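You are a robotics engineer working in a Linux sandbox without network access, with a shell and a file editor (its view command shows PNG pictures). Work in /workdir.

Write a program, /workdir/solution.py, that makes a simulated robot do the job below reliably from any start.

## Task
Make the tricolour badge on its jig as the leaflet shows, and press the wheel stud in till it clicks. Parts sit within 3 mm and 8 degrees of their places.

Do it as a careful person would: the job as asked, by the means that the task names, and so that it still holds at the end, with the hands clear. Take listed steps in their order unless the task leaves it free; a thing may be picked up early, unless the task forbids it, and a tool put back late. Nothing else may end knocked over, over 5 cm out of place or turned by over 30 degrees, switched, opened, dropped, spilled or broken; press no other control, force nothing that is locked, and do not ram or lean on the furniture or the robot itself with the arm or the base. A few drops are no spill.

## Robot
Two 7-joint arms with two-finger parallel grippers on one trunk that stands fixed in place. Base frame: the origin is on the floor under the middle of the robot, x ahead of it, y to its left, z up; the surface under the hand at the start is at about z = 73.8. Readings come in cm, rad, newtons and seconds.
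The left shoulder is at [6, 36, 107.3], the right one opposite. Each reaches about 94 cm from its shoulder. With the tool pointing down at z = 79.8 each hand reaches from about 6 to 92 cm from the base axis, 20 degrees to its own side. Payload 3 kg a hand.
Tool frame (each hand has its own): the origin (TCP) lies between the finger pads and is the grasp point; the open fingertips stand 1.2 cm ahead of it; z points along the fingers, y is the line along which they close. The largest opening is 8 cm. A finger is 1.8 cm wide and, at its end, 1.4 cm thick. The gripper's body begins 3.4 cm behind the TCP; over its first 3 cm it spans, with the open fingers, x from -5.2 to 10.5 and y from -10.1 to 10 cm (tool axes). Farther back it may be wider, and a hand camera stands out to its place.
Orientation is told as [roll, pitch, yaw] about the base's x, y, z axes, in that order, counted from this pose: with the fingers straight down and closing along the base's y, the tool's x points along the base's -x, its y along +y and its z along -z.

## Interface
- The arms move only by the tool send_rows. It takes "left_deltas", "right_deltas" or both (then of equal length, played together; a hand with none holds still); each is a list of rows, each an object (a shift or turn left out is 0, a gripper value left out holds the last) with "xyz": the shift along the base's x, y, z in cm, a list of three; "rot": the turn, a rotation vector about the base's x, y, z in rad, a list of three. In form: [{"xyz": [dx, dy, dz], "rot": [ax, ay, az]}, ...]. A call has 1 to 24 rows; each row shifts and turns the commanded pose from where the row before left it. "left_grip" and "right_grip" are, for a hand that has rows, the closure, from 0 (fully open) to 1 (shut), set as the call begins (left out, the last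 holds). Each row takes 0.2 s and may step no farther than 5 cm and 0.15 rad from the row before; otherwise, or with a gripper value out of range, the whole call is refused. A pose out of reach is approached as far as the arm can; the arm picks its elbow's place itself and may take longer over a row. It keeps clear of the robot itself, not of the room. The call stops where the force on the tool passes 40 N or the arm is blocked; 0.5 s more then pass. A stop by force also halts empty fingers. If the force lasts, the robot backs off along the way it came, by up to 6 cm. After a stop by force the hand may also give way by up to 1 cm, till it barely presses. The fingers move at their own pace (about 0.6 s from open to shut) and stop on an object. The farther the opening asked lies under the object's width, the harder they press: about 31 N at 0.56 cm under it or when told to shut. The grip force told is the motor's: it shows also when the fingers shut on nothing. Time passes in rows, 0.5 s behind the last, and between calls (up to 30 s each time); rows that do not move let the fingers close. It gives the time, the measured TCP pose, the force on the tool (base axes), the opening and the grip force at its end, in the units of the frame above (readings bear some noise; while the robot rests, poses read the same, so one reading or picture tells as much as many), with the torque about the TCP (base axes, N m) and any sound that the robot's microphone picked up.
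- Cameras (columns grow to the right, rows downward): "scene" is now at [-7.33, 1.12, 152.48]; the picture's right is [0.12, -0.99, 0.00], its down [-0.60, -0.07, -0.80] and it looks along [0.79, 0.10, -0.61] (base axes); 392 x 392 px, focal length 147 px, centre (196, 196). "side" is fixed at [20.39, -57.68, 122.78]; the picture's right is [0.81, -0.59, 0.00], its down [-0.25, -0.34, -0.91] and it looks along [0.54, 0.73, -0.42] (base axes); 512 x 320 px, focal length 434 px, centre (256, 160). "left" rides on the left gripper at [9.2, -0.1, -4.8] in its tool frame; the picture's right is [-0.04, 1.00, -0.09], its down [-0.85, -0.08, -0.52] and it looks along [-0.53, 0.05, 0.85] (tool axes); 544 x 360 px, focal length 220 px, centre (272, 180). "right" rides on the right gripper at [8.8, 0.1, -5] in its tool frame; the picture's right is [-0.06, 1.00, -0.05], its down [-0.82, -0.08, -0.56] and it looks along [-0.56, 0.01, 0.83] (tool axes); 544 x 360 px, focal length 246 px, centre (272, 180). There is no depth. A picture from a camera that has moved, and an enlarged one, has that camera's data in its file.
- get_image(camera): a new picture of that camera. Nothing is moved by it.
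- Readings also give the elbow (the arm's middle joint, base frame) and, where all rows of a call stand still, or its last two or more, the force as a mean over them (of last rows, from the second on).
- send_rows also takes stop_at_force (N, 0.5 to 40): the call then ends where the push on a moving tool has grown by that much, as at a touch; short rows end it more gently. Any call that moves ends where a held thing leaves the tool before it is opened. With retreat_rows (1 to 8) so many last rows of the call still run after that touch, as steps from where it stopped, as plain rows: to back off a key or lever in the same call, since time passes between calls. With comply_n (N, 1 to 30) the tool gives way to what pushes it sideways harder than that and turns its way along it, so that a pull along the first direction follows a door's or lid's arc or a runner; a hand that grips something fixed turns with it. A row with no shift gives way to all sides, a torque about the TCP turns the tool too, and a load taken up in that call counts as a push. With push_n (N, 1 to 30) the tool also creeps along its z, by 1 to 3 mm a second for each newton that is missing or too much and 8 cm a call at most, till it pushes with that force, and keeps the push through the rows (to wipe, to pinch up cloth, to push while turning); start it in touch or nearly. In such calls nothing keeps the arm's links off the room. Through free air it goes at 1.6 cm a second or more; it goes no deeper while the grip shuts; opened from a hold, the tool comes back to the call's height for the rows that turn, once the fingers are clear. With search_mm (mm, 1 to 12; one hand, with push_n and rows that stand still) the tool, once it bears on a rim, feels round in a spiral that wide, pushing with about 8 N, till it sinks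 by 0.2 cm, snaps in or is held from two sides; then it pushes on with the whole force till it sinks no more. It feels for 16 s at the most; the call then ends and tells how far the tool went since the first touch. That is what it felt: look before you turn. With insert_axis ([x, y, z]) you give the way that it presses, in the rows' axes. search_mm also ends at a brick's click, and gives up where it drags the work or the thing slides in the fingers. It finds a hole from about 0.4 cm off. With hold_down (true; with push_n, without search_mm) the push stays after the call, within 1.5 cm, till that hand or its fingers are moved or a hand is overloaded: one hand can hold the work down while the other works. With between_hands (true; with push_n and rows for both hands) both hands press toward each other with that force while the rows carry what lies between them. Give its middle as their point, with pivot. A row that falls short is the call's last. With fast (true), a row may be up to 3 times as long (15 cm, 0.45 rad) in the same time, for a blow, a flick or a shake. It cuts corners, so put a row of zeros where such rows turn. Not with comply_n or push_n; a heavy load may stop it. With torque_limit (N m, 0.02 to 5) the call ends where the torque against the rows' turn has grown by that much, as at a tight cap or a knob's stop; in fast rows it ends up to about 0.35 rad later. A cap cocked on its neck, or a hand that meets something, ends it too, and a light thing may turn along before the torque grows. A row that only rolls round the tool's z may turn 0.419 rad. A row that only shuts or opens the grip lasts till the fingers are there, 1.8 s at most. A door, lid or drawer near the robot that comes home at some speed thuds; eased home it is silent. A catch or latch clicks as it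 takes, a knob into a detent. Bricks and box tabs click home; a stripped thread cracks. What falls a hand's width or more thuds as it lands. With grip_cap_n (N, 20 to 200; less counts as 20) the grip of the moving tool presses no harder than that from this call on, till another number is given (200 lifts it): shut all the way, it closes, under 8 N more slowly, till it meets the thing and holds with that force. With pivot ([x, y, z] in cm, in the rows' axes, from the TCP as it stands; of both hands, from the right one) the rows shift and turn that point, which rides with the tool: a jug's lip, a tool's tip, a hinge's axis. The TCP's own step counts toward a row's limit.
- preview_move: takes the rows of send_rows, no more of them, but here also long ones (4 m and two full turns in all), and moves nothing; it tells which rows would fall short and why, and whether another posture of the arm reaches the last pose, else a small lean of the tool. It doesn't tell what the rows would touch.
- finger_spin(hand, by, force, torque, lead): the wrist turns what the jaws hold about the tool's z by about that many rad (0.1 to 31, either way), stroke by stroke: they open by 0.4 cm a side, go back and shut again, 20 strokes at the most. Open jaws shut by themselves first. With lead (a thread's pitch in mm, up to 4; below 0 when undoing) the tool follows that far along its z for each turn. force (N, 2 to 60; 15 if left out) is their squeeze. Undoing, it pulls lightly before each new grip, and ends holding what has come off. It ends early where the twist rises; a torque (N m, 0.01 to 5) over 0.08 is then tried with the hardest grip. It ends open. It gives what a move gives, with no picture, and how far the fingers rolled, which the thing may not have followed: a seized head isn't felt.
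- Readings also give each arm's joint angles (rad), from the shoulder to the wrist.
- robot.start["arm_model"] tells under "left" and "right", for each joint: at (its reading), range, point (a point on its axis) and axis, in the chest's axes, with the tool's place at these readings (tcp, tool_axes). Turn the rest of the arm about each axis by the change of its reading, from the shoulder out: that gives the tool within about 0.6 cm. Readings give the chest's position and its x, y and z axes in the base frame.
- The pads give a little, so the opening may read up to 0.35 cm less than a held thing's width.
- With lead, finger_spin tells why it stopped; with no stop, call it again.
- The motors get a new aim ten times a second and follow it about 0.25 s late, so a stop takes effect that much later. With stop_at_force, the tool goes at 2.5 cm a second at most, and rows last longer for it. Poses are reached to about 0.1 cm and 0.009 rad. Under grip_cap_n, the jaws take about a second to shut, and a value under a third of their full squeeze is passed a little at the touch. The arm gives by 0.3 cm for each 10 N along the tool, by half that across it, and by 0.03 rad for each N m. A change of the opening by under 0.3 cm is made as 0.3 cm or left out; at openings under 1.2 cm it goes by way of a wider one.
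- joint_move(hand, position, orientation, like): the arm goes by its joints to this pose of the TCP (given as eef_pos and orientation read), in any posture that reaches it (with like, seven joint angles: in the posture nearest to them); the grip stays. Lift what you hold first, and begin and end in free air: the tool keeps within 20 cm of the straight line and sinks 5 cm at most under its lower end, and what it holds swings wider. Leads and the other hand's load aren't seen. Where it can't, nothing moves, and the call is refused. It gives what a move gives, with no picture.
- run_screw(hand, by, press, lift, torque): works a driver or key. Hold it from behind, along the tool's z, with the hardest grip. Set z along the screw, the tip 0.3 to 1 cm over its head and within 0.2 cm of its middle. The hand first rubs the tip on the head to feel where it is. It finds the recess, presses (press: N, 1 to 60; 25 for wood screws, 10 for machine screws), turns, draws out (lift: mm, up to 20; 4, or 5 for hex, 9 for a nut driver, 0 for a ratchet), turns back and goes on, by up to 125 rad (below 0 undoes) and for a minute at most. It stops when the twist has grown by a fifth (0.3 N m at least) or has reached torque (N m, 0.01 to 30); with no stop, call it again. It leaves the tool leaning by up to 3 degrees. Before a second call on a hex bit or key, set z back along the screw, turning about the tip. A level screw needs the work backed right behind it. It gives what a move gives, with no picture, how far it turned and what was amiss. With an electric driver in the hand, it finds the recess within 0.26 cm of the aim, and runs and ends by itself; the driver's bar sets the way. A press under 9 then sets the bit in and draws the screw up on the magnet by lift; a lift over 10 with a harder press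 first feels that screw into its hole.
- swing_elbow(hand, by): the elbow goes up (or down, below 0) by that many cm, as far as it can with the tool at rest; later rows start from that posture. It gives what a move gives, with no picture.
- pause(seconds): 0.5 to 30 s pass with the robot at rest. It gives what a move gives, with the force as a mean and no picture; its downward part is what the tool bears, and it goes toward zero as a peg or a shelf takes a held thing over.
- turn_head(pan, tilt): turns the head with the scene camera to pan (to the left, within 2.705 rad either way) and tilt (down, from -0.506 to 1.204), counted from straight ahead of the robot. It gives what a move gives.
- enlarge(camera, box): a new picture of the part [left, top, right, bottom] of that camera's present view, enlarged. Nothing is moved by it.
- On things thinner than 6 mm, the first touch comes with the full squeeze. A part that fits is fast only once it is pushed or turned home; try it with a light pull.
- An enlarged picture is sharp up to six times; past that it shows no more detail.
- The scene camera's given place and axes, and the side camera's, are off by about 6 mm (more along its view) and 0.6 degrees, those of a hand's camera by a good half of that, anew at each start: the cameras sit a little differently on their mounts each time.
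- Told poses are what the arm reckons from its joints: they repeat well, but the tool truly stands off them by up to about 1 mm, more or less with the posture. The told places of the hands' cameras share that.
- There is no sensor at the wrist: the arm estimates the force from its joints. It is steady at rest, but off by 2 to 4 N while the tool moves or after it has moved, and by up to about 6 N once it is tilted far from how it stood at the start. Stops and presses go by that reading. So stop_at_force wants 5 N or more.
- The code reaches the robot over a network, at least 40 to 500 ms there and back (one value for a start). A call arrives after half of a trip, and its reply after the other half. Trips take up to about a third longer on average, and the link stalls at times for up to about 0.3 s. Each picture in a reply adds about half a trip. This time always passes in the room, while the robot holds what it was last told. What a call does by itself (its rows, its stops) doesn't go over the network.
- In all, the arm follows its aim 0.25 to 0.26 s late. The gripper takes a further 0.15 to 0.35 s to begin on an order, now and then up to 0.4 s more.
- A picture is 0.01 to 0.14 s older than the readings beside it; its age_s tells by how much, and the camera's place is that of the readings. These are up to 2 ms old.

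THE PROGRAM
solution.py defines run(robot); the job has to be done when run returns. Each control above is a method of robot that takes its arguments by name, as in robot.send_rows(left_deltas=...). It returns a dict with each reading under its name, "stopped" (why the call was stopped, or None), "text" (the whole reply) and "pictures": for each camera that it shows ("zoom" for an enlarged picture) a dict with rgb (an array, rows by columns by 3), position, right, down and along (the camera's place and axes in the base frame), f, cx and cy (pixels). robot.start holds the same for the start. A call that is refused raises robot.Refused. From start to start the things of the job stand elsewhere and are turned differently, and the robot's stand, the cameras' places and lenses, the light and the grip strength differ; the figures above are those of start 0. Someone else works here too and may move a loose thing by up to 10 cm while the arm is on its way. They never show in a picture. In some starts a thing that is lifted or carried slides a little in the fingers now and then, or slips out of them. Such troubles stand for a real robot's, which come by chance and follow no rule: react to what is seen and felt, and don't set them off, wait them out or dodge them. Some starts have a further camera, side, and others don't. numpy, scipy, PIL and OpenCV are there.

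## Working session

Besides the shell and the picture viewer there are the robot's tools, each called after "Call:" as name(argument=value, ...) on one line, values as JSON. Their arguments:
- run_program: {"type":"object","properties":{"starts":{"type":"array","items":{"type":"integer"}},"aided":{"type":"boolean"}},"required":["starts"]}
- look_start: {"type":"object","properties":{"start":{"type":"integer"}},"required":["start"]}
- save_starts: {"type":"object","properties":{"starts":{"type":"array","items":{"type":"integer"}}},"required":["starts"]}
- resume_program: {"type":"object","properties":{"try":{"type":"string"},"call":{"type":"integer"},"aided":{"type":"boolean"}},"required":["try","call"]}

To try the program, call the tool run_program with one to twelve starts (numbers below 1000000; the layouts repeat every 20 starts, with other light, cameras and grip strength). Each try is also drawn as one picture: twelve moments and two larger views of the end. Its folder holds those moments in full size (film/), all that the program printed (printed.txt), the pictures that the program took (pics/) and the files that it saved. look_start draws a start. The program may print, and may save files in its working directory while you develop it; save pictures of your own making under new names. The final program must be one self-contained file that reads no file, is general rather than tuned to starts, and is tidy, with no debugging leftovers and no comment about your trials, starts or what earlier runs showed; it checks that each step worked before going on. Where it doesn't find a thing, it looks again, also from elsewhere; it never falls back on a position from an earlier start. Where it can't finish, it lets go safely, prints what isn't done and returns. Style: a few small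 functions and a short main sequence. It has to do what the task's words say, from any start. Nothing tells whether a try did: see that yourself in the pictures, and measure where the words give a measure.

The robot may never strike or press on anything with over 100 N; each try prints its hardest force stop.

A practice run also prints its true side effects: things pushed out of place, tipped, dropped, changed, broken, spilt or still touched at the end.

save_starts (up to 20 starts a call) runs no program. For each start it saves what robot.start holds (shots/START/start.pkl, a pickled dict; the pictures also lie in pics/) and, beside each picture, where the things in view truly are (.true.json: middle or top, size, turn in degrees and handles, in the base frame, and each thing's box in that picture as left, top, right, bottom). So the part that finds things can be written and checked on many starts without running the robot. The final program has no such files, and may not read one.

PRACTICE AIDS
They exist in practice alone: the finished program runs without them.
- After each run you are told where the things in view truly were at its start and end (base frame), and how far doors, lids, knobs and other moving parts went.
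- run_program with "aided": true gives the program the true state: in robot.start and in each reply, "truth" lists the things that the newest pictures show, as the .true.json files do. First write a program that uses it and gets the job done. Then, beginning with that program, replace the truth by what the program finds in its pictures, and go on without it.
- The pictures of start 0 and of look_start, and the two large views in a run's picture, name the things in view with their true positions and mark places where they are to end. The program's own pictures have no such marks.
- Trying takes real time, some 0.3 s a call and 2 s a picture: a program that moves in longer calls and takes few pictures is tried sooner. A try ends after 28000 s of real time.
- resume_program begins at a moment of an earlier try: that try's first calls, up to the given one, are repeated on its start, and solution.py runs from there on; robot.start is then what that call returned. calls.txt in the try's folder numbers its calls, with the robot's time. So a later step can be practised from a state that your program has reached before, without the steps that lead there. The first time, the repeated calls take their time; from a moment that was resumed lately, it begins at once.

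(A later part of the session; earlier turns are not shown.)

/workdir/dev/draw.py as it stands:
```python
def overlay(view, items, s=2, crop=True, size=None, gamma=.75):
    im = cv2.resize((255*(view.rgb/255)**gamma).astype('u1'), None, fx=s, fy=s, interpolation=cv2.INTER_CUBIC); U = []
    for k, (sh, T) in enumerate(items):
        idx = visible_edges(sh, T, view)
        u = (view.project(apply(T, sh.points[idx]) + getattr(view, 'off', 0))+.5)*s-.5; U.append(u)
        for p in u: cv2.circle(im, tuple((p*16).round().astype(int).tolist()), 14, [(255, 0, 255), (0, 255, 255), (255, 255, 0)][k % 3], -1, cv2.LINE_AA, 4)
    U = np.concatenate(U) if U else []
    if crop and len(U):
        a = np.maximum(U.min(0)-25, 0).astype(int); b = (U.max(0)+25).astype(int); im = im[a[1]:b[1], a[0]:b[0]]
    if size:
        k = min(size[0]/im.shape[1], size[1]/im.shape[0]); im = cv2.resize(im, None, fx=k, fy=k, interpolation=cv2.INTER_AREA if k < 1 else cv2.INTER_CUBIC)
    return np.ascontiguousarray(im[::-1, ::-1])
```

View /tmp/m.png

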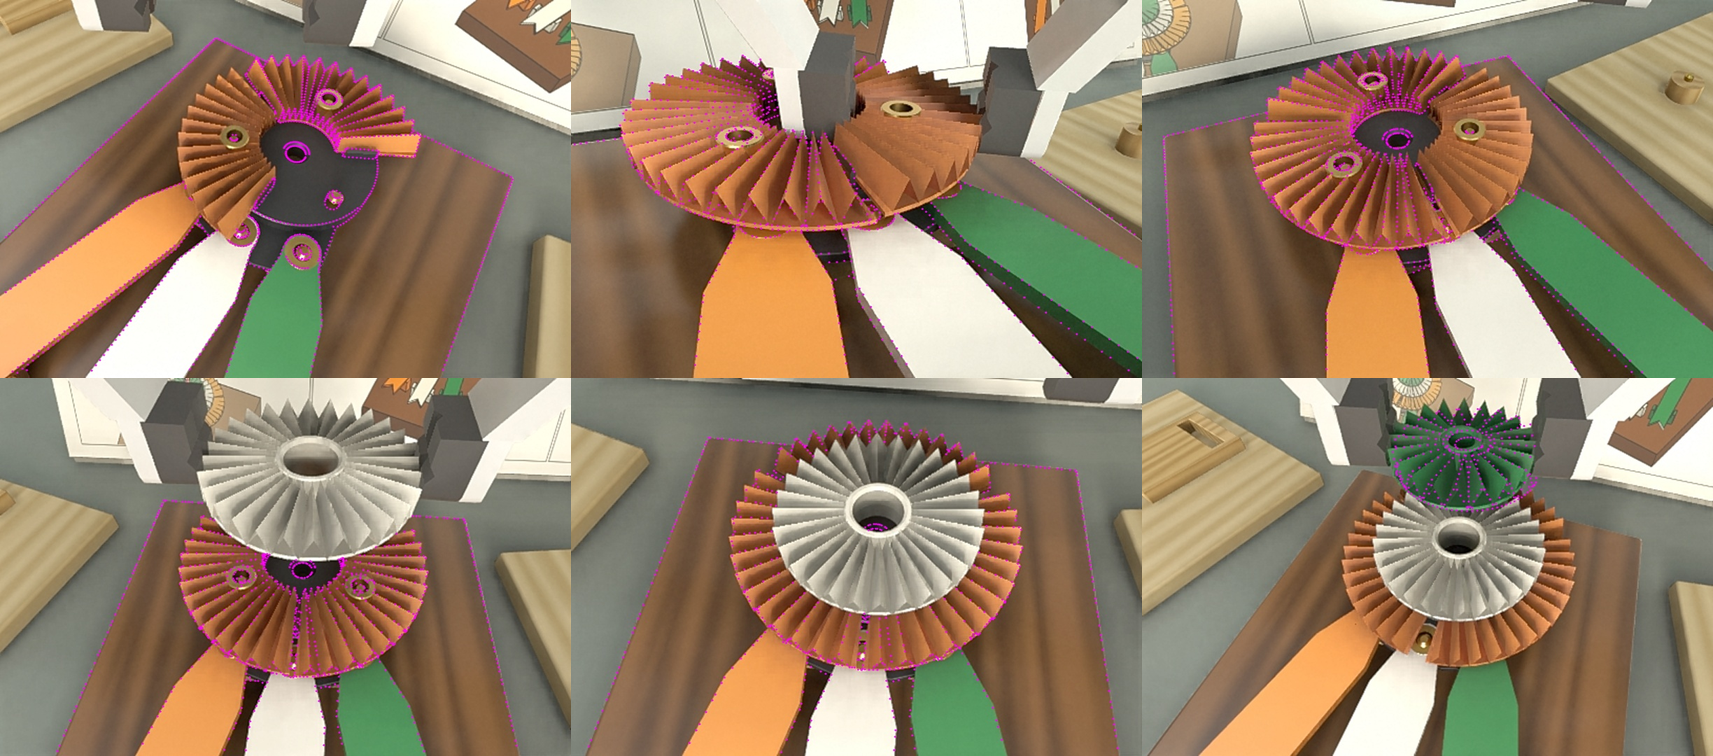

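```bash
cd /workdir && ls && cat build.sh && wc -l src/*.py && cat src/a_geometry.py src/b_shapes.py
```

```text
build.sh
dev
pics
runs
shots
solution.py
src
start0
#!/bin/sh
# usage: build.sh [dev]
cd /workdir; cat src/*.py > solution.py
if [ "$1" = dev ]; then (echo; cat dev/draw.py dev/debug.py) >> solution.py; fi
python -c "import solution"
  170 src/a_geometry.py
  195 src/b_shapes.py
  254 src/c_vision.py
  155 src/d_arm.py
  159 src/e_bench.py
  248 src/f_job.py
 1181 total
"""Builds the tricolour badge on its jig: back, tails, fans, rosettes, wheel stud.

Every thing has a mesh, whose pose is fitted to the pictures of the hand cameras: first by its
colour, then by its edges. Lengths are in cm, angles in rad, poses are 4 x 4 matrices.
"""
import itertools
from collections import namedtuple
from functools import lru_cache

import cv2
import numpy as np
from numpy.lib.stride_tricks import sliding_window_view
from scipy.linalg import eigvalsh
from scipy.ndimage import gaussian_filter
from scipy.spatial.transform import Rotation

# ---------------------------------------------------------------- poses

DEG = np.pi / 180
UP = np.array([0.0, 0.0, 1.0])
DOWN = np.diag([-1.0, 1.0, -1.0, 1.0])

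# How far a fit may shift a pose along x, y, z and turn it about them.
FREE = (1, 1, 1, 0.3, 0.3, 0.3)
LEVEL = (1, 1, 1, 0.002, 0.002, 0.3)
NEARLY_LEVEL = (1, 1, 1, 0.005, 0.005, 0.3)
UNTURNED = (1, 1, 1, 0.003, 0.003, 0.003)


def pose(shift=(0, 0, 0), rotvec=(0, 0, 0)):
    frame = np.eye(4)
    frame[:3, :3] = cv2.Rodrigues(np.array(rotvec, float))[0]
    frame[:3, 3] = shift
    return frame


def shifted(x=0.0, y=0.0, z=0.0):
    return pose((x, y, z))


def turned(x=0.0, y=0.0, z=0.0):
    return pose(rotvec=(x, y, z))


def raised(frame, height):
    return shifted(z=height) @ frame


def distance(a, b):
    return np.linalg.norm(a[:3, 3] - b[:3, 3])


def inverse(frame):
    return np.linalg.inv(frame)


def apply(frame, points):
    return np.asarray(points) @ frame[:3, :3].T + frame[:3, 3]


def unit(vectors):
    return vectors / (np.linalg.norm(vectors, axis=-1, keepdims=True) + 1e-12)


def wrap(angle):
    return (angle + np.pi) % (2 * np.pi) - np.pi


def nudged(frame, step):
    """The pose shifted by step[:3] and turned about its own origin by step[3:], in base axes."""
    result = pose(rotvec=step[3:]) @ frame
    result[:3, 3] = frame[:3, 3] + step[:3]
    return result


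def step_between(start, goal):
    turn = Rotation.from_matrix(goal[:3, :3] @ start[:3, :3].T).as_rotvec()
    return np.r_[goal[:3, 3] - start[:3, 3], turn]


# ---------------------------------------------------------------- meshes
# A solid is an array of closed loops (loop, corner, xyz); neighbouring loops are joined by faces.


def lathe(profile, sides=32):
    """Revolves (radius, height) pairs about z."""
    a = np.arange(sides) * 2 * np.pi / sides
    return np.array([np.c_[r * np.cos(a), r * np.sin(a), np.full(sides, z)] for r, z in profile])


def capped(*loops):
    loops = np.array(loops, float)
    first, last = (np.broadcast_to(loop.mean(0), loop.shape) for loop in loops[[0, -1]])
    return np.array([first, *loops, last])


def level(outline, z):
    return np.c_[outline, np.full(len(outline), z)]


def prism(outline, bottom, top):
    return capped(level(outline, bottom), level(outline, top))


def mirrored(half):
    return list(half) + [(x, -y) for x, y in half[::-1] if y]


def rectangle(x0, x1, y0, y1):
    return [(x0, y0), (x1, y0), (x1, y1), (x0, y1)]


def box(x0, x1, y0, y1, bottom, top):
    return prism(rectangle(x0, x1, y0, y1), bottom, top)


def slab(x0, x1, y0, y1, bottom, top, radius):
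    """A box with rounded edges."""
    x, z = (radius - arc(radius, np.arange(4) * 30 * DEG)).T
    rings = [*zip(z, bottom + x), *zip(x, top - z)]
    return capped(*(level(rectangle(x0 + d, x1 - d, y0 + d, y1 - d), height) for d, height in rings))


def arc(radius, angles):
    return np.c_[radius * np.cos(angles), radius * np.sin(angles)]


class Shape:
    """A rigid thing made of (colour, solid) pairs, with points sampled along its edges."""

    def __init__(self, solids, spacing=0.15):
        self.solids = solids
        self.vertices = np.concatenate([solid.reshape(-1, 3) for _, solid in solids])
        quads, edges = self._connect()
        corners = self.vertices[quads]
        normals = np.cross(corners[:, 2] - corners[:, 0], corners[:, 3] - corners[:, 1])
        real = np.linalg.norm(normals, axis=1) > 1e-7
        self.triangles = np.concatenate([corners[real][:, :3], corners[real][:, [0, 2, 3]]])
        length = np.linalg.norm(self.vertices[edges[:, 1]] - self.vertices[edges[:, 0]], axis=1)
        cosine = unit(normals)[edges[:, 2:]].prod(1).sum(1)
        centres = self.vertices[edges[:, :2]].mean(1).round(4)
        first = np.isin(np.arange(len(edges)), np.unique(centres, axis=0, return_index=True)[1])
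        wanted = first & real[edges[:, 2:]].all(1) & (cosine < 0.9995) & (length > 0.03)
        counts = np.ceil(length / spacing).astype(int) * wanted
        self.share = share = np.concatenate([(np.arange(n) + 0.5) / n for n in counts if n])[:, None]
        self.edges = edges = edges.repeat(counts, 0)
        start, end = self.vertices[edges[:, 0]], self.vertices[edges[:, 1]]
        self.points = start + share * (end - start)
        self.tangents = unit(end - start)
        widths = 2 * np.linalg.norm(np.cross(corners.mean(1)[edges[:, 2:]] - start[:, None], self.tangents[:, None]), axis=2)
        self.faces = unit(normals)[edges[:, 2:]] * widths[..., None]
        self.sharp = cosine.repeat(counts) < 0.8
        self.middle = (self.vertices.min(0) + self.vertices.max(0)) / 2
        self.radius = np.linalg.norm(self.vertices - self.middle, axis=1).max()

    def _connect(self):
        """Faces as four vertex numbers; edges as two vertex and two face numbers."""
        quads, edges, vertex_count = np.empty((0, 4), int), [], 0
        for _, solid in self.solids:
            loops, corners = solid.shape[:2]
            v = vertex_count + np.arange(loops * corners).reshape(loops, corners)
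            w = np.roll(v, -1, 1)
            f = len(quads) + np.arange((loops - 1) * corners).reshape(-1, corners)
            quads = np.r_[quads, np.dstack([v[:-1], w[:-1], w[1:], v[1:]]).reshape(-1, 4)]
            edges.append(np.dstack([v[1:-1], w[1:-1], f[:-1], f[1:]]).reshape(-1, 4))
            edges.append(np.dstack([v[:-1], v[1:], f, np.roll(f, 1, 1)]).reshape(-1, 4))
            vertex_count += v.size
        return quads, np.concatenate(edges)


# ---------------------------------------------------------------- the things of the job


def pleats(inner, outer, angles):
    heights = np.where(np.arange(len(angles)) % 2, 0.7, 0.1)
    return np.stack([np.c_[arc(radius, angles), heights] for radius in (inner, outer)], 1)


def rosette_shape(colour, count, radius, hub, hole, foot):
    return Shape([
        (colour, pleats(hub, radius + 0.07, np.linspace(0, 2 * np.pi, 2 * count + 1))),
        (colour, lathe([(foot, 0), (radius, 0), (radius, 0.087), (hub, 0.087)], 48)),
        (colour, lathe([(hub, 0.087), (hub, 0.7), (hole + 0.08, 0.7), (hole, 0.62), (hole, -0.55),
                        (foot - 0.12, -0.55), (foot, -0.43), (foot, 0)], 24))], 0.2)


def fan_shape():
    share = np.linspace(-1, 1, 27)
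    inner, outer = arc(1.33, 0.967 * share), arc(3.95, 1.02 * share)
    sheet = np.stack([level(inner, 0), level(outer, 0), level(outer, 0.09), level(inner, 0.09)], 1)
    eyelet = lathe([(0.458, 0.65), (0.458, 0.705), (0.27, 0.705), (0.27, 0)], 20) + [FAN_EYELET, 0, 0]
    return Shape([("orange", pleats(1.34, 4.01, 0.988 * share)), ("orange", capped(*sheet)), ("brass", eyelet)], 0.2)


def tail_shape(colour):
    outline = mirrored([*arc(0.55, np.arange(4) * 30 * DEG), (-0.37, 0.58), (-1.8, 1), (-10, 1), (-9, 0)])
    eyelet = lathe([(0.27, 0), (0.27, -0.01), (0.53, -0.01), (0.53, 0.31), (0.27, 0.31), (0.27, 0.3)], 20)
    return Shape([(colour, prism(outline, 0, 0.3)), ("brass", eyelet)])


def back_shape():
    def pin(x, y, z, height):
        return "brass", lathe([(0, 0), (0.22, 0), (0.22, height - 0.11), (0.12, height), (0, height)], 12) + [x, y, z]

    bar = rectangle(0.75, 1.45, -1.8, 1.8)
    return Shape([
        ("black", lathe([(0.34, 0), (2.7, 0), (2.7, 0.69), (0.44, 0.69), (0.34, 0.6), (0.34, 0)], 48)),
        ("black", prism(mirrored([(-1.5, 2.33), (-3.37, 2.58), (-3.97, 0.81)]), 0.003, 0.22)),
        ("steel", capped(level(rectangle(0.87, 1.33, -1.68, 1.68), -0.6), level(bar, -0.48), level(bar, 0))),
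        *(pin(x, y, 0.69, 0.56) for x, y in arc(FAN_EYELET, FAN_TURNS)),
        *(pin(*seat[:3, 3], 0.46) for seat in TAIL_SEATS.values()),
        *(("black", apply(turned(z=a + np.pi), box(1.56, 2.62, -0.03, 0.03, 0.69, 1.1))) for a in FAN_TURNS)])


def stud_shape():
    return Shape([("navy", lathe([(0.29, 0), (1.2, 0), (1.2, 0.7), (1.1, 0.8), (0, 0.8)])),
                  ("navy", lathe([(0, -2.6), (0.17, -2.6), (0.29, -2.48), (0.29, 0)], 20)),
                  ("white", lathe([(0.85, 0.8), (0.85, 0.805), (0, 0.805)]))], 0.1)


def slotted_block(origin):
    outer, slot = rectangle(-3.57, 2.29, -2.25, 2.25), rectangle(0.68, 1.46, -1.85, 1.85)
    return np.array([level(slot, -0.8), level(outer, -0.8), level(outer, 0), level(slot, 0), level(slot, -0.8)]) + origin


def jig_shape():
    steps = mirrored([(0.8, 1.5), (0.8, 1.22), (0.68, 1.1), (0.2, 1.1)])
    rest = capped(*[[(-0.4, y, -0.8), (0.4, y, -0.8), (0.4, y, z), (-0.4, y, z)] for z, y in steps])
    return Shape([("walnut", slab(-15.15, 4.83, -6.8, 6.8, -JIG_HEIGHT, -0.79, 0.28)), ("wood", slotted_block(0)),
                  *((colour, apply(seat @ shifted(-7.5, 0, -0.235), rest)) for colour, seat in TAIL_SEATS.items())], 0.25)


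def tail_board_shape():
    risers = [box(x - 0.37, x + 0.37, y - 0.7, y + 0.7, 0.9, 1.8) for x in (-1.4, -8.0) for y in (-4.8, 0, 4.8)]
    solids = [slab(-10.75, 10.75, -7.5, 7.5, 0, 0.95, 0.15), slotted_block([7.2, 0, 1.75]), *risers]
    return Shape([("wood", solid) for solid in solids], 0.3)


def rosette_board_shape():
    def tube(x, y, outer, inner, top):
        return lathe([(inner, 0.9), (outer, 0.9), (outer, top), (inner, top), (inner, 0.9)], 16) + [x, y, 0]

    solids = [slab(-10.75, 10.75, -9.5, 9.5, 0, 0.95, 0.15), tube(-6.2, -4.8, 1.7, 1.33, 1.88), tube(1.4, -4.8, 1.1, 0.73, 1.88),
              tube(7.6, -4.8, 0.8, 0.36, 3.7), *(tube(x, 4.8, 0.8, 0, 1.8) for x in (-7.2, -0.4, 6.4))]
    return Shape([("wood", solid) for solid in solids], 0.3)


def fingers_shape(gap):
    pad = [(-0.9, -0.57), (0.9, -0.57), (0.9, 0.86), (0.66, 1.2), (-0.66, 1.2), (-0.9, 0.86)]
    link = capped(level(rectangle(-0.9, 0.9, 0.78, 1.44), -0.57),
                  *(level(rectangle(-1.05, 1.05, 1.76, 2.55), z) for z in (-2.23, -3.4)))
    finger = [("black", prism(pad, 0, 0.95)[..., [0, 2, 1]]), ("white", prism(pad, 0.95, 1.44)[..., [0, 2, 1]]), ("white", link)]
    return Shape([(colour, (solid + [0, gap / 2, 0]) * [1, side, 1]) for side in (1, -1) for colour, solid in finger], 0.1)


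JIG_HEIGHT = 3.5
FAN_EYELET = 2.145
FAN_TURNS = np.array([0, 120, -120]) * DEG
TAIL_SEATS = {"green": pose((-2.94, -1.91, 0.22), (0, 0, 14 * DEG)),
              "white": pose((-3.44, 0, 0.22)),
              "orange": pose((-2.94, 1.91, 0.22), (0, 0, -14 * DEG))}


LEANS = (0, -10, 10, -20, 20, -30, 30)

# A grip is the tool's pose in the part's frame, the width between the pads, and how little it is liked.
Grip = namedtuple("Grip", "frame width cost")


def pinches(point, heading, width, leans=(0,), cost=0.0, depth=1.2):
    """Grips with the pads, depth cm ahead of the TCP, on a point: from above or leaning, and either way round."""
    return [Grip(pose(point, (0, 0, (heading + half) * DEG)) @ DOWN @ turned(y=lean * DEG) @ shifted(z=-depth),
                 width, cost + (abs(lean) - abs(leans[0])) / 20) for lean in leans for half in (0, 180)]


def headings(step, start=0, end=360):
    return [turned(z=a * DEG) for a in np.arange(start, end, step)]


def tilts(*angles):
    """No tilt, and each of these angles in every direction."""
    rings = [arc(a * DEG, np.arange(0, 360, 60 / k) * DEG) for k, a in enumerate(angles, 1)]
    return [np.eye(4)] + [turned(x, y) for ring in rings for x, y in ring]


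class Thing:
    """Something to be found. It lies with one of its turns and leans, its middle about level cm over the table."""

    def __init__(self, name, shape, look, turns, leans=(np.eye(4),), level=2.0, slack=LEVEL):
        self.name, self.shape, self.look, self.level, self.slack = name, shape, look, level, slack
        self.attitudes = [lean @ turn for lean in leans for turn in turns]
        self.outlines = turns[::1 + (len(turns) - 1) // 24]
        self.pose = None

    def middle(self):
        return apply(self.pose, self.shape.middle)


class Part(Thing):
    """A part of the badge. It belongs on any one of its seats, which are poses in its support's frame.

    It is let go at release, counted from the seat; entry cm above that, it touches nothing yet.
    """

    def __init__(self, *thing, support, seats, grips, anchor=(0, 0, 0), rest=None, release=shifted(z=0.08), entry=0.85):
        super().__init__(*thing, slack=FREE)
        self.support, self.seats, self.grips = support, seats, grips
        self.anchor, self.rest, self.release, self.entry = anchor, rest, release, entry

    def apart(self, a, b):
        """How far two poses of the part are from each other, where it is most."""
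        return np.linalg.norm(apply(a - b, self.shape.vertices), axis=1).max()


def back_part(jig):
    rim = [grip for z in (0.05, 0.3) for heading in (0, -12, 12)
           for grip in pinches((0, 0, z), heading, 5.36, LEANS, 2 * z + abs(heading) / 20)]
    pins = [grip for a in FAN_TURNS for grip in pinches((*arc(-1.07, a)[0], 0.85), a / DEG, 4.0, cost=2.5)]
    return Part("back", back_shape(), "black", headings(10), tilts(11, 22),
                support=jig, seats=[np.eye(4)], grips=rim + pins)


def tail_part(colour, back):
    grips = [grip for x in (-5.7, -4.6, -9.0) for grip in pinches((x, 0, 0.03), 0, 2.0, LEANS[:3], abs(x + 5.7))]
    return Part(colour + " tail", tail_shape(colour), colour, headings(3), support=back, seats=[TAIL_SEATS[colour]],
                grips=grips, rest=apply(TAIL_SEATS[colour], (-7.5, 0, 0)), release=pose((0, 0, 0.08), (0, 5 * DEG, 0)))


def fan_part(back):
    grips = [grip for z in (0.12, 0.36) for a in (0, -13, 13, -26, 26)
             for grip in pinches((*arc(2.46, a * DEG)[0], z), 90 + a, 2.96, LEANS, 2 * z + abs(a) / 15)]
    return Part("fan", fan_shape(), "orange pleats", headings(3), tilts(14), support=back,
                seats=[pose((0, 0, 0.69), (0, 0, a)) for a in FAN_TURNS], grips=grips, anchor=(FAN_EYELET, 0, 0))


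def rosette_part(name, shape, look, pleat_count, width, support, height):
    grips = [grip for z in (0.15, 0.35) for heading in range(0, 180, 15)
             for grip in pinches((0, 0, z), heading, width, LEANS, 2 * z)]
    pitch = 360 / pleat_count
    return Part(name, shape, look, headings(pitch / 4, 0, pitch), tilts(8, 16, 24, 32), support=support,
                seats=[shifted(z=height) @ turn for turn in headings(pitch)], grips=grips)


def stud_part(rosette):
    """The stud is round, so its frame is always rolled to have y level; its grips close along y or along the shank."""
    across = [grip for depth in (0.6, 0.95)
              for grip in pinches((0, 0, 0.4), 0, 2.4, (0, -20, -30, -40, -45, -50, -55, -70, -90, -110, 70, 90, 110), depth, depth)]
    lengthwise = [grip._replace(frame=turned(y=-90 * DEG) @ grip.frame)
                  for grip in pinches((-0.9, 0, 0), 90, 3.4, (0, -20, 20), 6.0, 0.6)]
    return Part("wheel stud", stud_shape(), "navy", [turn @ turned(y=a * DEG) for a in (90, 70) for turn in headings(7.5)],
                support=rosette, seats=[shifted(z=0.7) @ turn for turn in headings(10)], grips=across + lengthwise,
                release=shifted(z=1.4), entry=1.6)


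def badge_parts(jig):
    """The parts in the leaflet's order."""
    back = back_part(jig)
    large = rosette_part("large rosette", rosette_shape("white", 28, 2.73, 0.896, 0.694, 1.234), "white pleats",
                         28, 5.5, back, 1.39)
    small = rosette_part("small rosette", rosette_shape("green", 20, 1.835, 0.543, 0.343, 0.645), "green",
                         20, 3.7, large, 0.7)
    return [back, *(tail_part(colour, back) for colour in TAIL_SEATS), *(fan_part(back) for _ in FAN_TURNS),
            large, small, stud_part(small)]
```

```bash
cd /workdir && cat src/c_vision.py
```

```text
# ---------------------------------------------------------------- pictures

FOUND, SURE = 0.38, 0.5  # scores of a fit
GAMMA = 2.2
NARROW = 2.5
MAP_CELL = 0.25


class View:
    """A picture, its camera, and the (shape, pose) pairs that may stand in front of things."""

    def __init__(self, picture, correction=np.eye(4), blockers=()):
        self.rgb = np.asarray(picture["rgb"], np.float32)
        self.light = cv2.GaussianBlur(self.rgb ** GAMMA, (0, 0), 0.8)
        self.camera = camera_pose(picture) @ correction
        self.eye = self.camera[:3, 3]
        self.f = picture["f"]
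        self.centre = np.array([picture["cx"], picture["cy"]]) - 0.5
        self.size = np.array(self.rgb.shape[1::-1])
        self.blockers = list(blockers)

    def project(self, points):
        local = (points - self.eye) @ self.camera[:3, :3]
        return self.centre + self.f * local[..., :2] / np.maximum(local[..., 2:], 0.1)

    def scale(self, point):
        """Pixels per cm at a point."""
        return self.f / max((point - self.eye) @ self.camera[:3, 2], 0.1)

    def contains(self, pixels, margin=3):
        return ((pixels > margin) & (pixels < self.size - 1 - margin)).all(-1)

    def on_level(self, pixels, z):
        """Where the rays through pixels meet the height z."""
        rays = (pixels - self.centre) / self.f @ self.camera[:3, :2].T + self.camera[:3, 2]
        return self.eye + rays * (z - self.eye[2]) / np.minimum(rays[..., 2:], -1e-3)


def camera_pose(picture):
    frame = pose(picture["position"])
    axes = np.array([picture["right"], picture["down"], picture["along"]]).T
    frame[:3, :3] = Rotation.from_matrix(axes).as_matrix()
    return frame


def hidden(points, triangles, eye):
    """Which points lie behind one of the triangles, seen from the eye."""
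    corners = triangles - eye
    sides = np.cross(corners, np.roll(corners, 1, 1))
    volume = (sides[:, 0] * corners[:, 1]).sum(1)
    sides = (sides[abs(volume) > 1e-6] / volume[abs(volume) > 1e-6, None, None]).astype(np.float32)
    rays = (points - eye - 0.03 * unit(points - eye)).astype(np.float32)
    a, b, c = (rays @ sides[:, k].T for k in range(3))
    return ((a >= 0) & (b >= 0) & (c >= 0) & (a + b + c > 1)).any(1)


def visible_edges(shape, frame, view, most=3000):
    """Numbers of the shape's edge points that should show in the view."""
    eye = apply(inverse(frame), view.eye)
    world = apply(frame, shape.points)
    widths = np.einsum("nkj,nj->nk", shape.faces, unit(eye - shape.points)) * view.scale(world.mean(0))
    outline, crease = widths.prod(1) < 0, shape.sharp & (abs(widths).min(1) > NARROW)
    chosen = np.flatnonzero((outline | crease) & view.contains(view.project(world)))
    chosen = chosen[chosen * 0.618034 % 1 * len(chosen) < most]
    for other, place in view.blockers + [(shape, frame)]:
        chosen = chosen[~hidden(world[chosen], apply(place, other.triangles), view.eye)]
    return chosen


def match_edges(view, points, tangents, reach):
    """Searches across each edge point, up to reach cm, for a step in colour.

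    Returns the pixels found, the directions searched, and a weight from 0 to 1 for the contrast.
    """
    pixels = view.project(points)
    along = unit(view.project(points + 0.01 * tangents) - pixels)
    across = along[:, ::-1] * [1, -1]
    span = max(reach * view.scale(points.mean(0)), 2.0)
    offsets = np.arange(-int(span) - 2, int(span) + 3)
    line = pixels[:, None] + offsets[:, None] * across[:, None]
    profile = sum(cv2.remap(view.light, (line + k * along[:, None]).astype(np.float32), None,
                            cv2.INTER_LINEAR, borderMode=cv2.BORDER_REPLICATE) for k in (-1.5, 0, 1.5)) / 3
    slope, step = (np.linalg.norm(p[:, 2:] - p[:, :-2], axis=2) / 2 for p in (profile, profile ** (1 / GAMMA)))
    before, peak, after = slope[:, :-2], slope[:, 1:-1], slope[:, 2:]
    where = offsets[2:-2] + (after - before) / np.maximum(2 * (2 * peak - before - after), 1e-6)
    contrast = np.where((peak >= before) & (peak > after), np.maximum(step[:, 1:-1] - 1.0, 0), 0)
    best = np.argmax(np.sqrt(contrast) * np.exp(-(offsets[2:-2] / span) ** 2), 1)
    where, contrast = (table[np.arange(len(best)), best] for table in (where, contrast))
    where = np.where(contrast > 0, where, span)
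    return pixels + where[:, None] * across, across, contrast / (contrast + 3)


def fit_edges(terms, slack, reaches):
    """Finds the numbers x that best lay shapes on the edges in their views.

    Each term is (shape, view, place), where place(x) is the shape's pose; slack tells how far each
    number may be off 0. Also returns a score: the share of the edges that is really there, in the
    direction where it is least.
    """
    x, stiffness = np.zeros(len(slack)), 1 / np.square(slack)
    for number, reach in enumerate(reaches):
        if number % 3 == 0:
            shown = [visible_edges(shape, place(x), view) for shape, view, place in terms]
        rows = [edge_equations(*term, index, x, reach) for term, index in zip(terms, shown) if len(index) > 10]
        if not rows:
            return x, 0.0
        error, jacobian, weight, pixel, across = (np.concatenate(column) for column in zip(*rows))
        for _ in range(6):
            trust = weight / (1 + (error / np.maximum(reach / 3, pixel / 2)) ** 2) / 0.1 ** 2
            normal = jacobian.T @ (trust[:, None] * jacobian) + np.diag(stiffness)
            step = -np.linalg.solve(normal, jacobian.T @ (trust * error) + stiffness * x)
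            x, error = x + step, error + jacobian @ step
    support = weight * np.exp(-(error / np.maximum(0.03, pixel)) ** 2)
    return x, eigvalsh(across.T * support @ across, across.T @ across + np.eye(2))[0]


def edge_equations(shape, view, place, index, x, reach):
    """Per edge point: its misfit in cm, how that changes with x, its weight, a pixel's size, and its normal."""
    frame, points = place(x), shape.points[index]
    found, across, weight = match_edges(view, apply(frame, points), shape.tangents[index] @ frame[:3, :3].T, reach)
    pixel = np.full(len(points), 1 / view.scale(apply(frame, points.mean(0))))

    def misfit(trial):
        return ((view.project(apply(place(trial), points)) - found) * across).sum(1) * pixel

    error = misfit(x)
    return error, np.stack([misfit(x + step) - error for step in 1e-4 * np.eye(len(x))], 1) / 1e-4, weight, pixel, across


def fit_pose(shape, frame, view, reaches=(0.2, 0.15, 0.1, 0.06, 0.04, 0.04), slack=FREE):
    x, score = fit_edges([(shape, view, lambda x: nudged(frame, x))], slack, reaches)
    return nudged(frame, x), score


def edge_field(view, shrink):
    """Per pixel of the shrunk picture: its edge's direction as a doubled angle, sized by its clearness."""
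    small = cv2.resize(np.sqrt(view.rgb + 8), None, fx=shrink, fy=shrink, interpolation=cv2.INTER_AREA)
    slope = cv2.Sobel(small, -1, 1, 0) + 1j * cv2.Sobel(small, -1, 0, 1)
    field = (slope ** 2).sum(2) / ((abs(slope) ** 2).sum(2) + 12)
    return gaussian_filter(field, 1.0).astype(np.complex64)


def rank_poses(shape, guesses, view, radius, grain):
    """Slides each guess up to radius cm across the view, in steps of grain, to where its edges agree best."""
    middle = apply(guesses[0], shape.middle)
    shrink, steps = 1 / (grain * view.scale(middle)), int(radius / grain)
    windows = sliding_window_view(np.pad(edge_field(view, shrink), (steps, steps + 1)), (2 * steps + 1,) * 2)
    ranked = []
    for guess in guesses:
        index = visible_edges(shape, guess, view, 400)
        points = apply(guess, shape.points[index])
        pixels = view.project(points)
        along = unit(view.project(points + 0.01 * shape.tangents[index] @ guess[:3, :3].T) - pixels) @ [1, 1j]
        columns, rows = ((pixels + 0.5) * shrink).astype(int).T
        votes = np.tensordot(-np.conj(along ** 2).astype(np.complex64), windows[rows, columns], 1).real / (len(index) + 10)
        down, right = np.unravel_index(votes.argmax(), votes.shape)
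        ranked.append((votes.max(), pose(view.camera[:3, :2] @ [right - steps, down - steps] * grain) @ guess))
    return [frame for _, frame in sorted(ranked, key=lambda entry: -entry[0])]


def best_pose(shape, guesses, view, radius, depth, slack=FREE):
    """The best fit, and its score, from guesses that may be off by radius across and by depth along the view."""
    middle = apply(guesses[0], shape.middle)
    ray, grain = unit(middle - view.eye), min(shape.radius / 45, 3.5 / view.scale(middle))
    fits = []
    for guess in rank_poses(shape, guesses, view, radius, grain)[:24]:
        deeper = [pose(k * ray) @ guess for k in depth * np.array([0, -1, -2 / 3, -1 / 3, 1 / 3, 2 / 3, 1])]
        start = rank_poses(shape, deeper, view, 5 * grain, grain)[0]
        fits.append(fit_pose(shape, start, view, np.geomspace(3 * grain, 0.04, 6), slack))
    return max((fit_pose(shape, frame, view, slack=slack) for frame, _ in sorted(fits, key=score_of)[-3:]), key=score_of)


def follow(shape, guess, attitudes, view, radius, slack=FREE, lying=True):
    """The shape's pose near the guess, turned like it or like one of the attitudes; None if it isn't there.

    What is lying counts as level unless a tilt fits the picture clearly better.
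    """
    frame, score = best_pose(shape, [guess], view, radius, radius, slack)
    if score < SURE:
        guesses = [pose(apply(guess, shape.middle)) @ attitude @ pose(-shape.middle) for attitude in attitudes]
        frame, score = max((frame, score), best_pose(shape, guesses, view, radius, 1.3 * radius, slack), key=score_of)
    if lying and frame[2, 2] > np.cos(15 * DEG):
        flat = pose(apply(frame, shape.middle), (0, 0, np.arctan2(frame[1, 0], frame[0, 0]))) @ pose(-shape.middle)
        flat, flat_score = fit_pose(shape, flat, view, slack=LEVEL)
        if flat_score > 0.93 * score:
            frame, score = flat, max(score, flat_score)
    return frame if score > FOUND else None


def score_of(fit):
    return fit[1]


def likeness(rgb, look):
    """How much each pixel has that look, from 0 to 1; rgb is counted in multiples of the table's colour."""
    def ramp(value, low, high):
        return np.clip((value - low) / (high - low), 0, 1)

    r, g, b = np.moveaxis(rgb + 0.02, 2, 0)
    grey = ramp((rgb.min(2) + 0.02) / (rgb.max(2) + 0.02), 0.66, 0.8)
    ripple = abs(np.log(g) - gaussian_filter(np.log(g), 1.5))
    ripple = ramp(gaussian_filter(np.minimum(ripple, 0.12), 1.5), 0.015, 0.07)
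    return {"green": ramp(g / np.maximum(r, b), 1.2, 1.6),
            "navy": ramp(b / np.maximum(r, g), 1.15, 1.55),
            "teal": ramp(b / r, 1.3, 1.8),
            "orange": ramp(r / g, 1.45, 1.75) * ramp(r, 0.8, 1.6),
            "walnut": ramp(r / g, 1.35, 1.55) * ramp(g, 1.2, 0.8),
            "wood": ramp(r / b, 1.2, 1.45) * ramp(r / g, 1.65, 1.45),
            "white": grey * ramp(g, 1.0, 1.7),
            "black": grey * ramp(g, 0.9, 0.4),
            "white pleats": grey * ripple * ramp(g, 0.4, 0.7),
            "orange pleats": ramp(r / g, 1.5, 2.0) * ripple}[look]


def paint(canvas, triangles, values):
    """Fills triangles, given in pixels, so that the highest value stays on top."""
    for k in np.argsort(values):
        cv2.fillConvexPoly(canvas, np.clip(16 * triangles[k], -1e6, 1e6).astype(np.int32), float(values[k]), shift=4)
    return canvas


def from_above(view, others, z):
    """Lays the view on the height z: the places, their colours against the table's, and which are in sight."""
    places = np.dstack(np.meshgrid(np.arange(25, 105, MAP_CELL), np.arange(-75, 75, MAP_CELL), z))
    pixels = view.project(places).astype(np.float32)
    sight = np.ones(view.rgb.shape[:2], np.float32)
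    for shape, frame in view.blockers + others:
        paint(sight, view.project(apply(frame, shape.triangles)), np.zeros(len(shape.triangles)))
    rgb = cv2.remap(view.rgb, pixels, None, cv2.INTER_LINEAR, borderMode=cv2.BORDER_REPLICATE)
    sight = cv2.remap(cv2.erode(sight, np.ones((5, 5))), pixels, None, cv2.INTER_NEAREST)
    bare = (sight > 0) & (rgb.min(2) > 0.66 * rgb.max(2))
    wooden = gaussian_filter((rgb[..., 0] > 1.5 * rgb[..., 2]) * sight, 3 / MAP_CELL) > 0.1
    table = rgb[bare & wooden] if (bare & wooden).sum() > 500 else rgb[sight > 0]
    return places, rgb / (np.percentile(table, 45, axis=0) + 1), sight


def propose(thing, view, others, table, least):
    """Rough poses, the likeliest first, where a patch has the thing's look and outline."""
    places, rgb, sight = from_above(view, others, table + thing.level)
    like, scores = likeness(rgb, thing.look) * sight, []
    half = int((thing.shape.radius + 1.5) / MAP_CELL)
    outlines = [turn @ pose(-thing.shape.middle) for turn in thing.outlines]
    for outline in outlines:
        corners = apply(outline, thing.shape.triangles)[..., :2] / MAP_CELL + half
        inside = paint(np.zeros((2 * half + 1,) * 2, np.float32), corners, np.ones(len(corners)))
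        around = cv2.dilate(inside, np.ones((9, 9))) - inside
        scores.append(cv2.filter2D(like, -1, inside / inside.sum() - around / around.sum(), borderType=cv2.BORDER_CONSTANT))
    best, which = np.max(scores, 0), np.argmax(scores, 0)
    while best.max() > least:
        column, row = cv2.minMaxLoc(best)[3]
        yield pose(places[row, column]) @ outlines[which[row, column]]
        cv2.circle(best, (column, row), half - 3, 0, -1)
```

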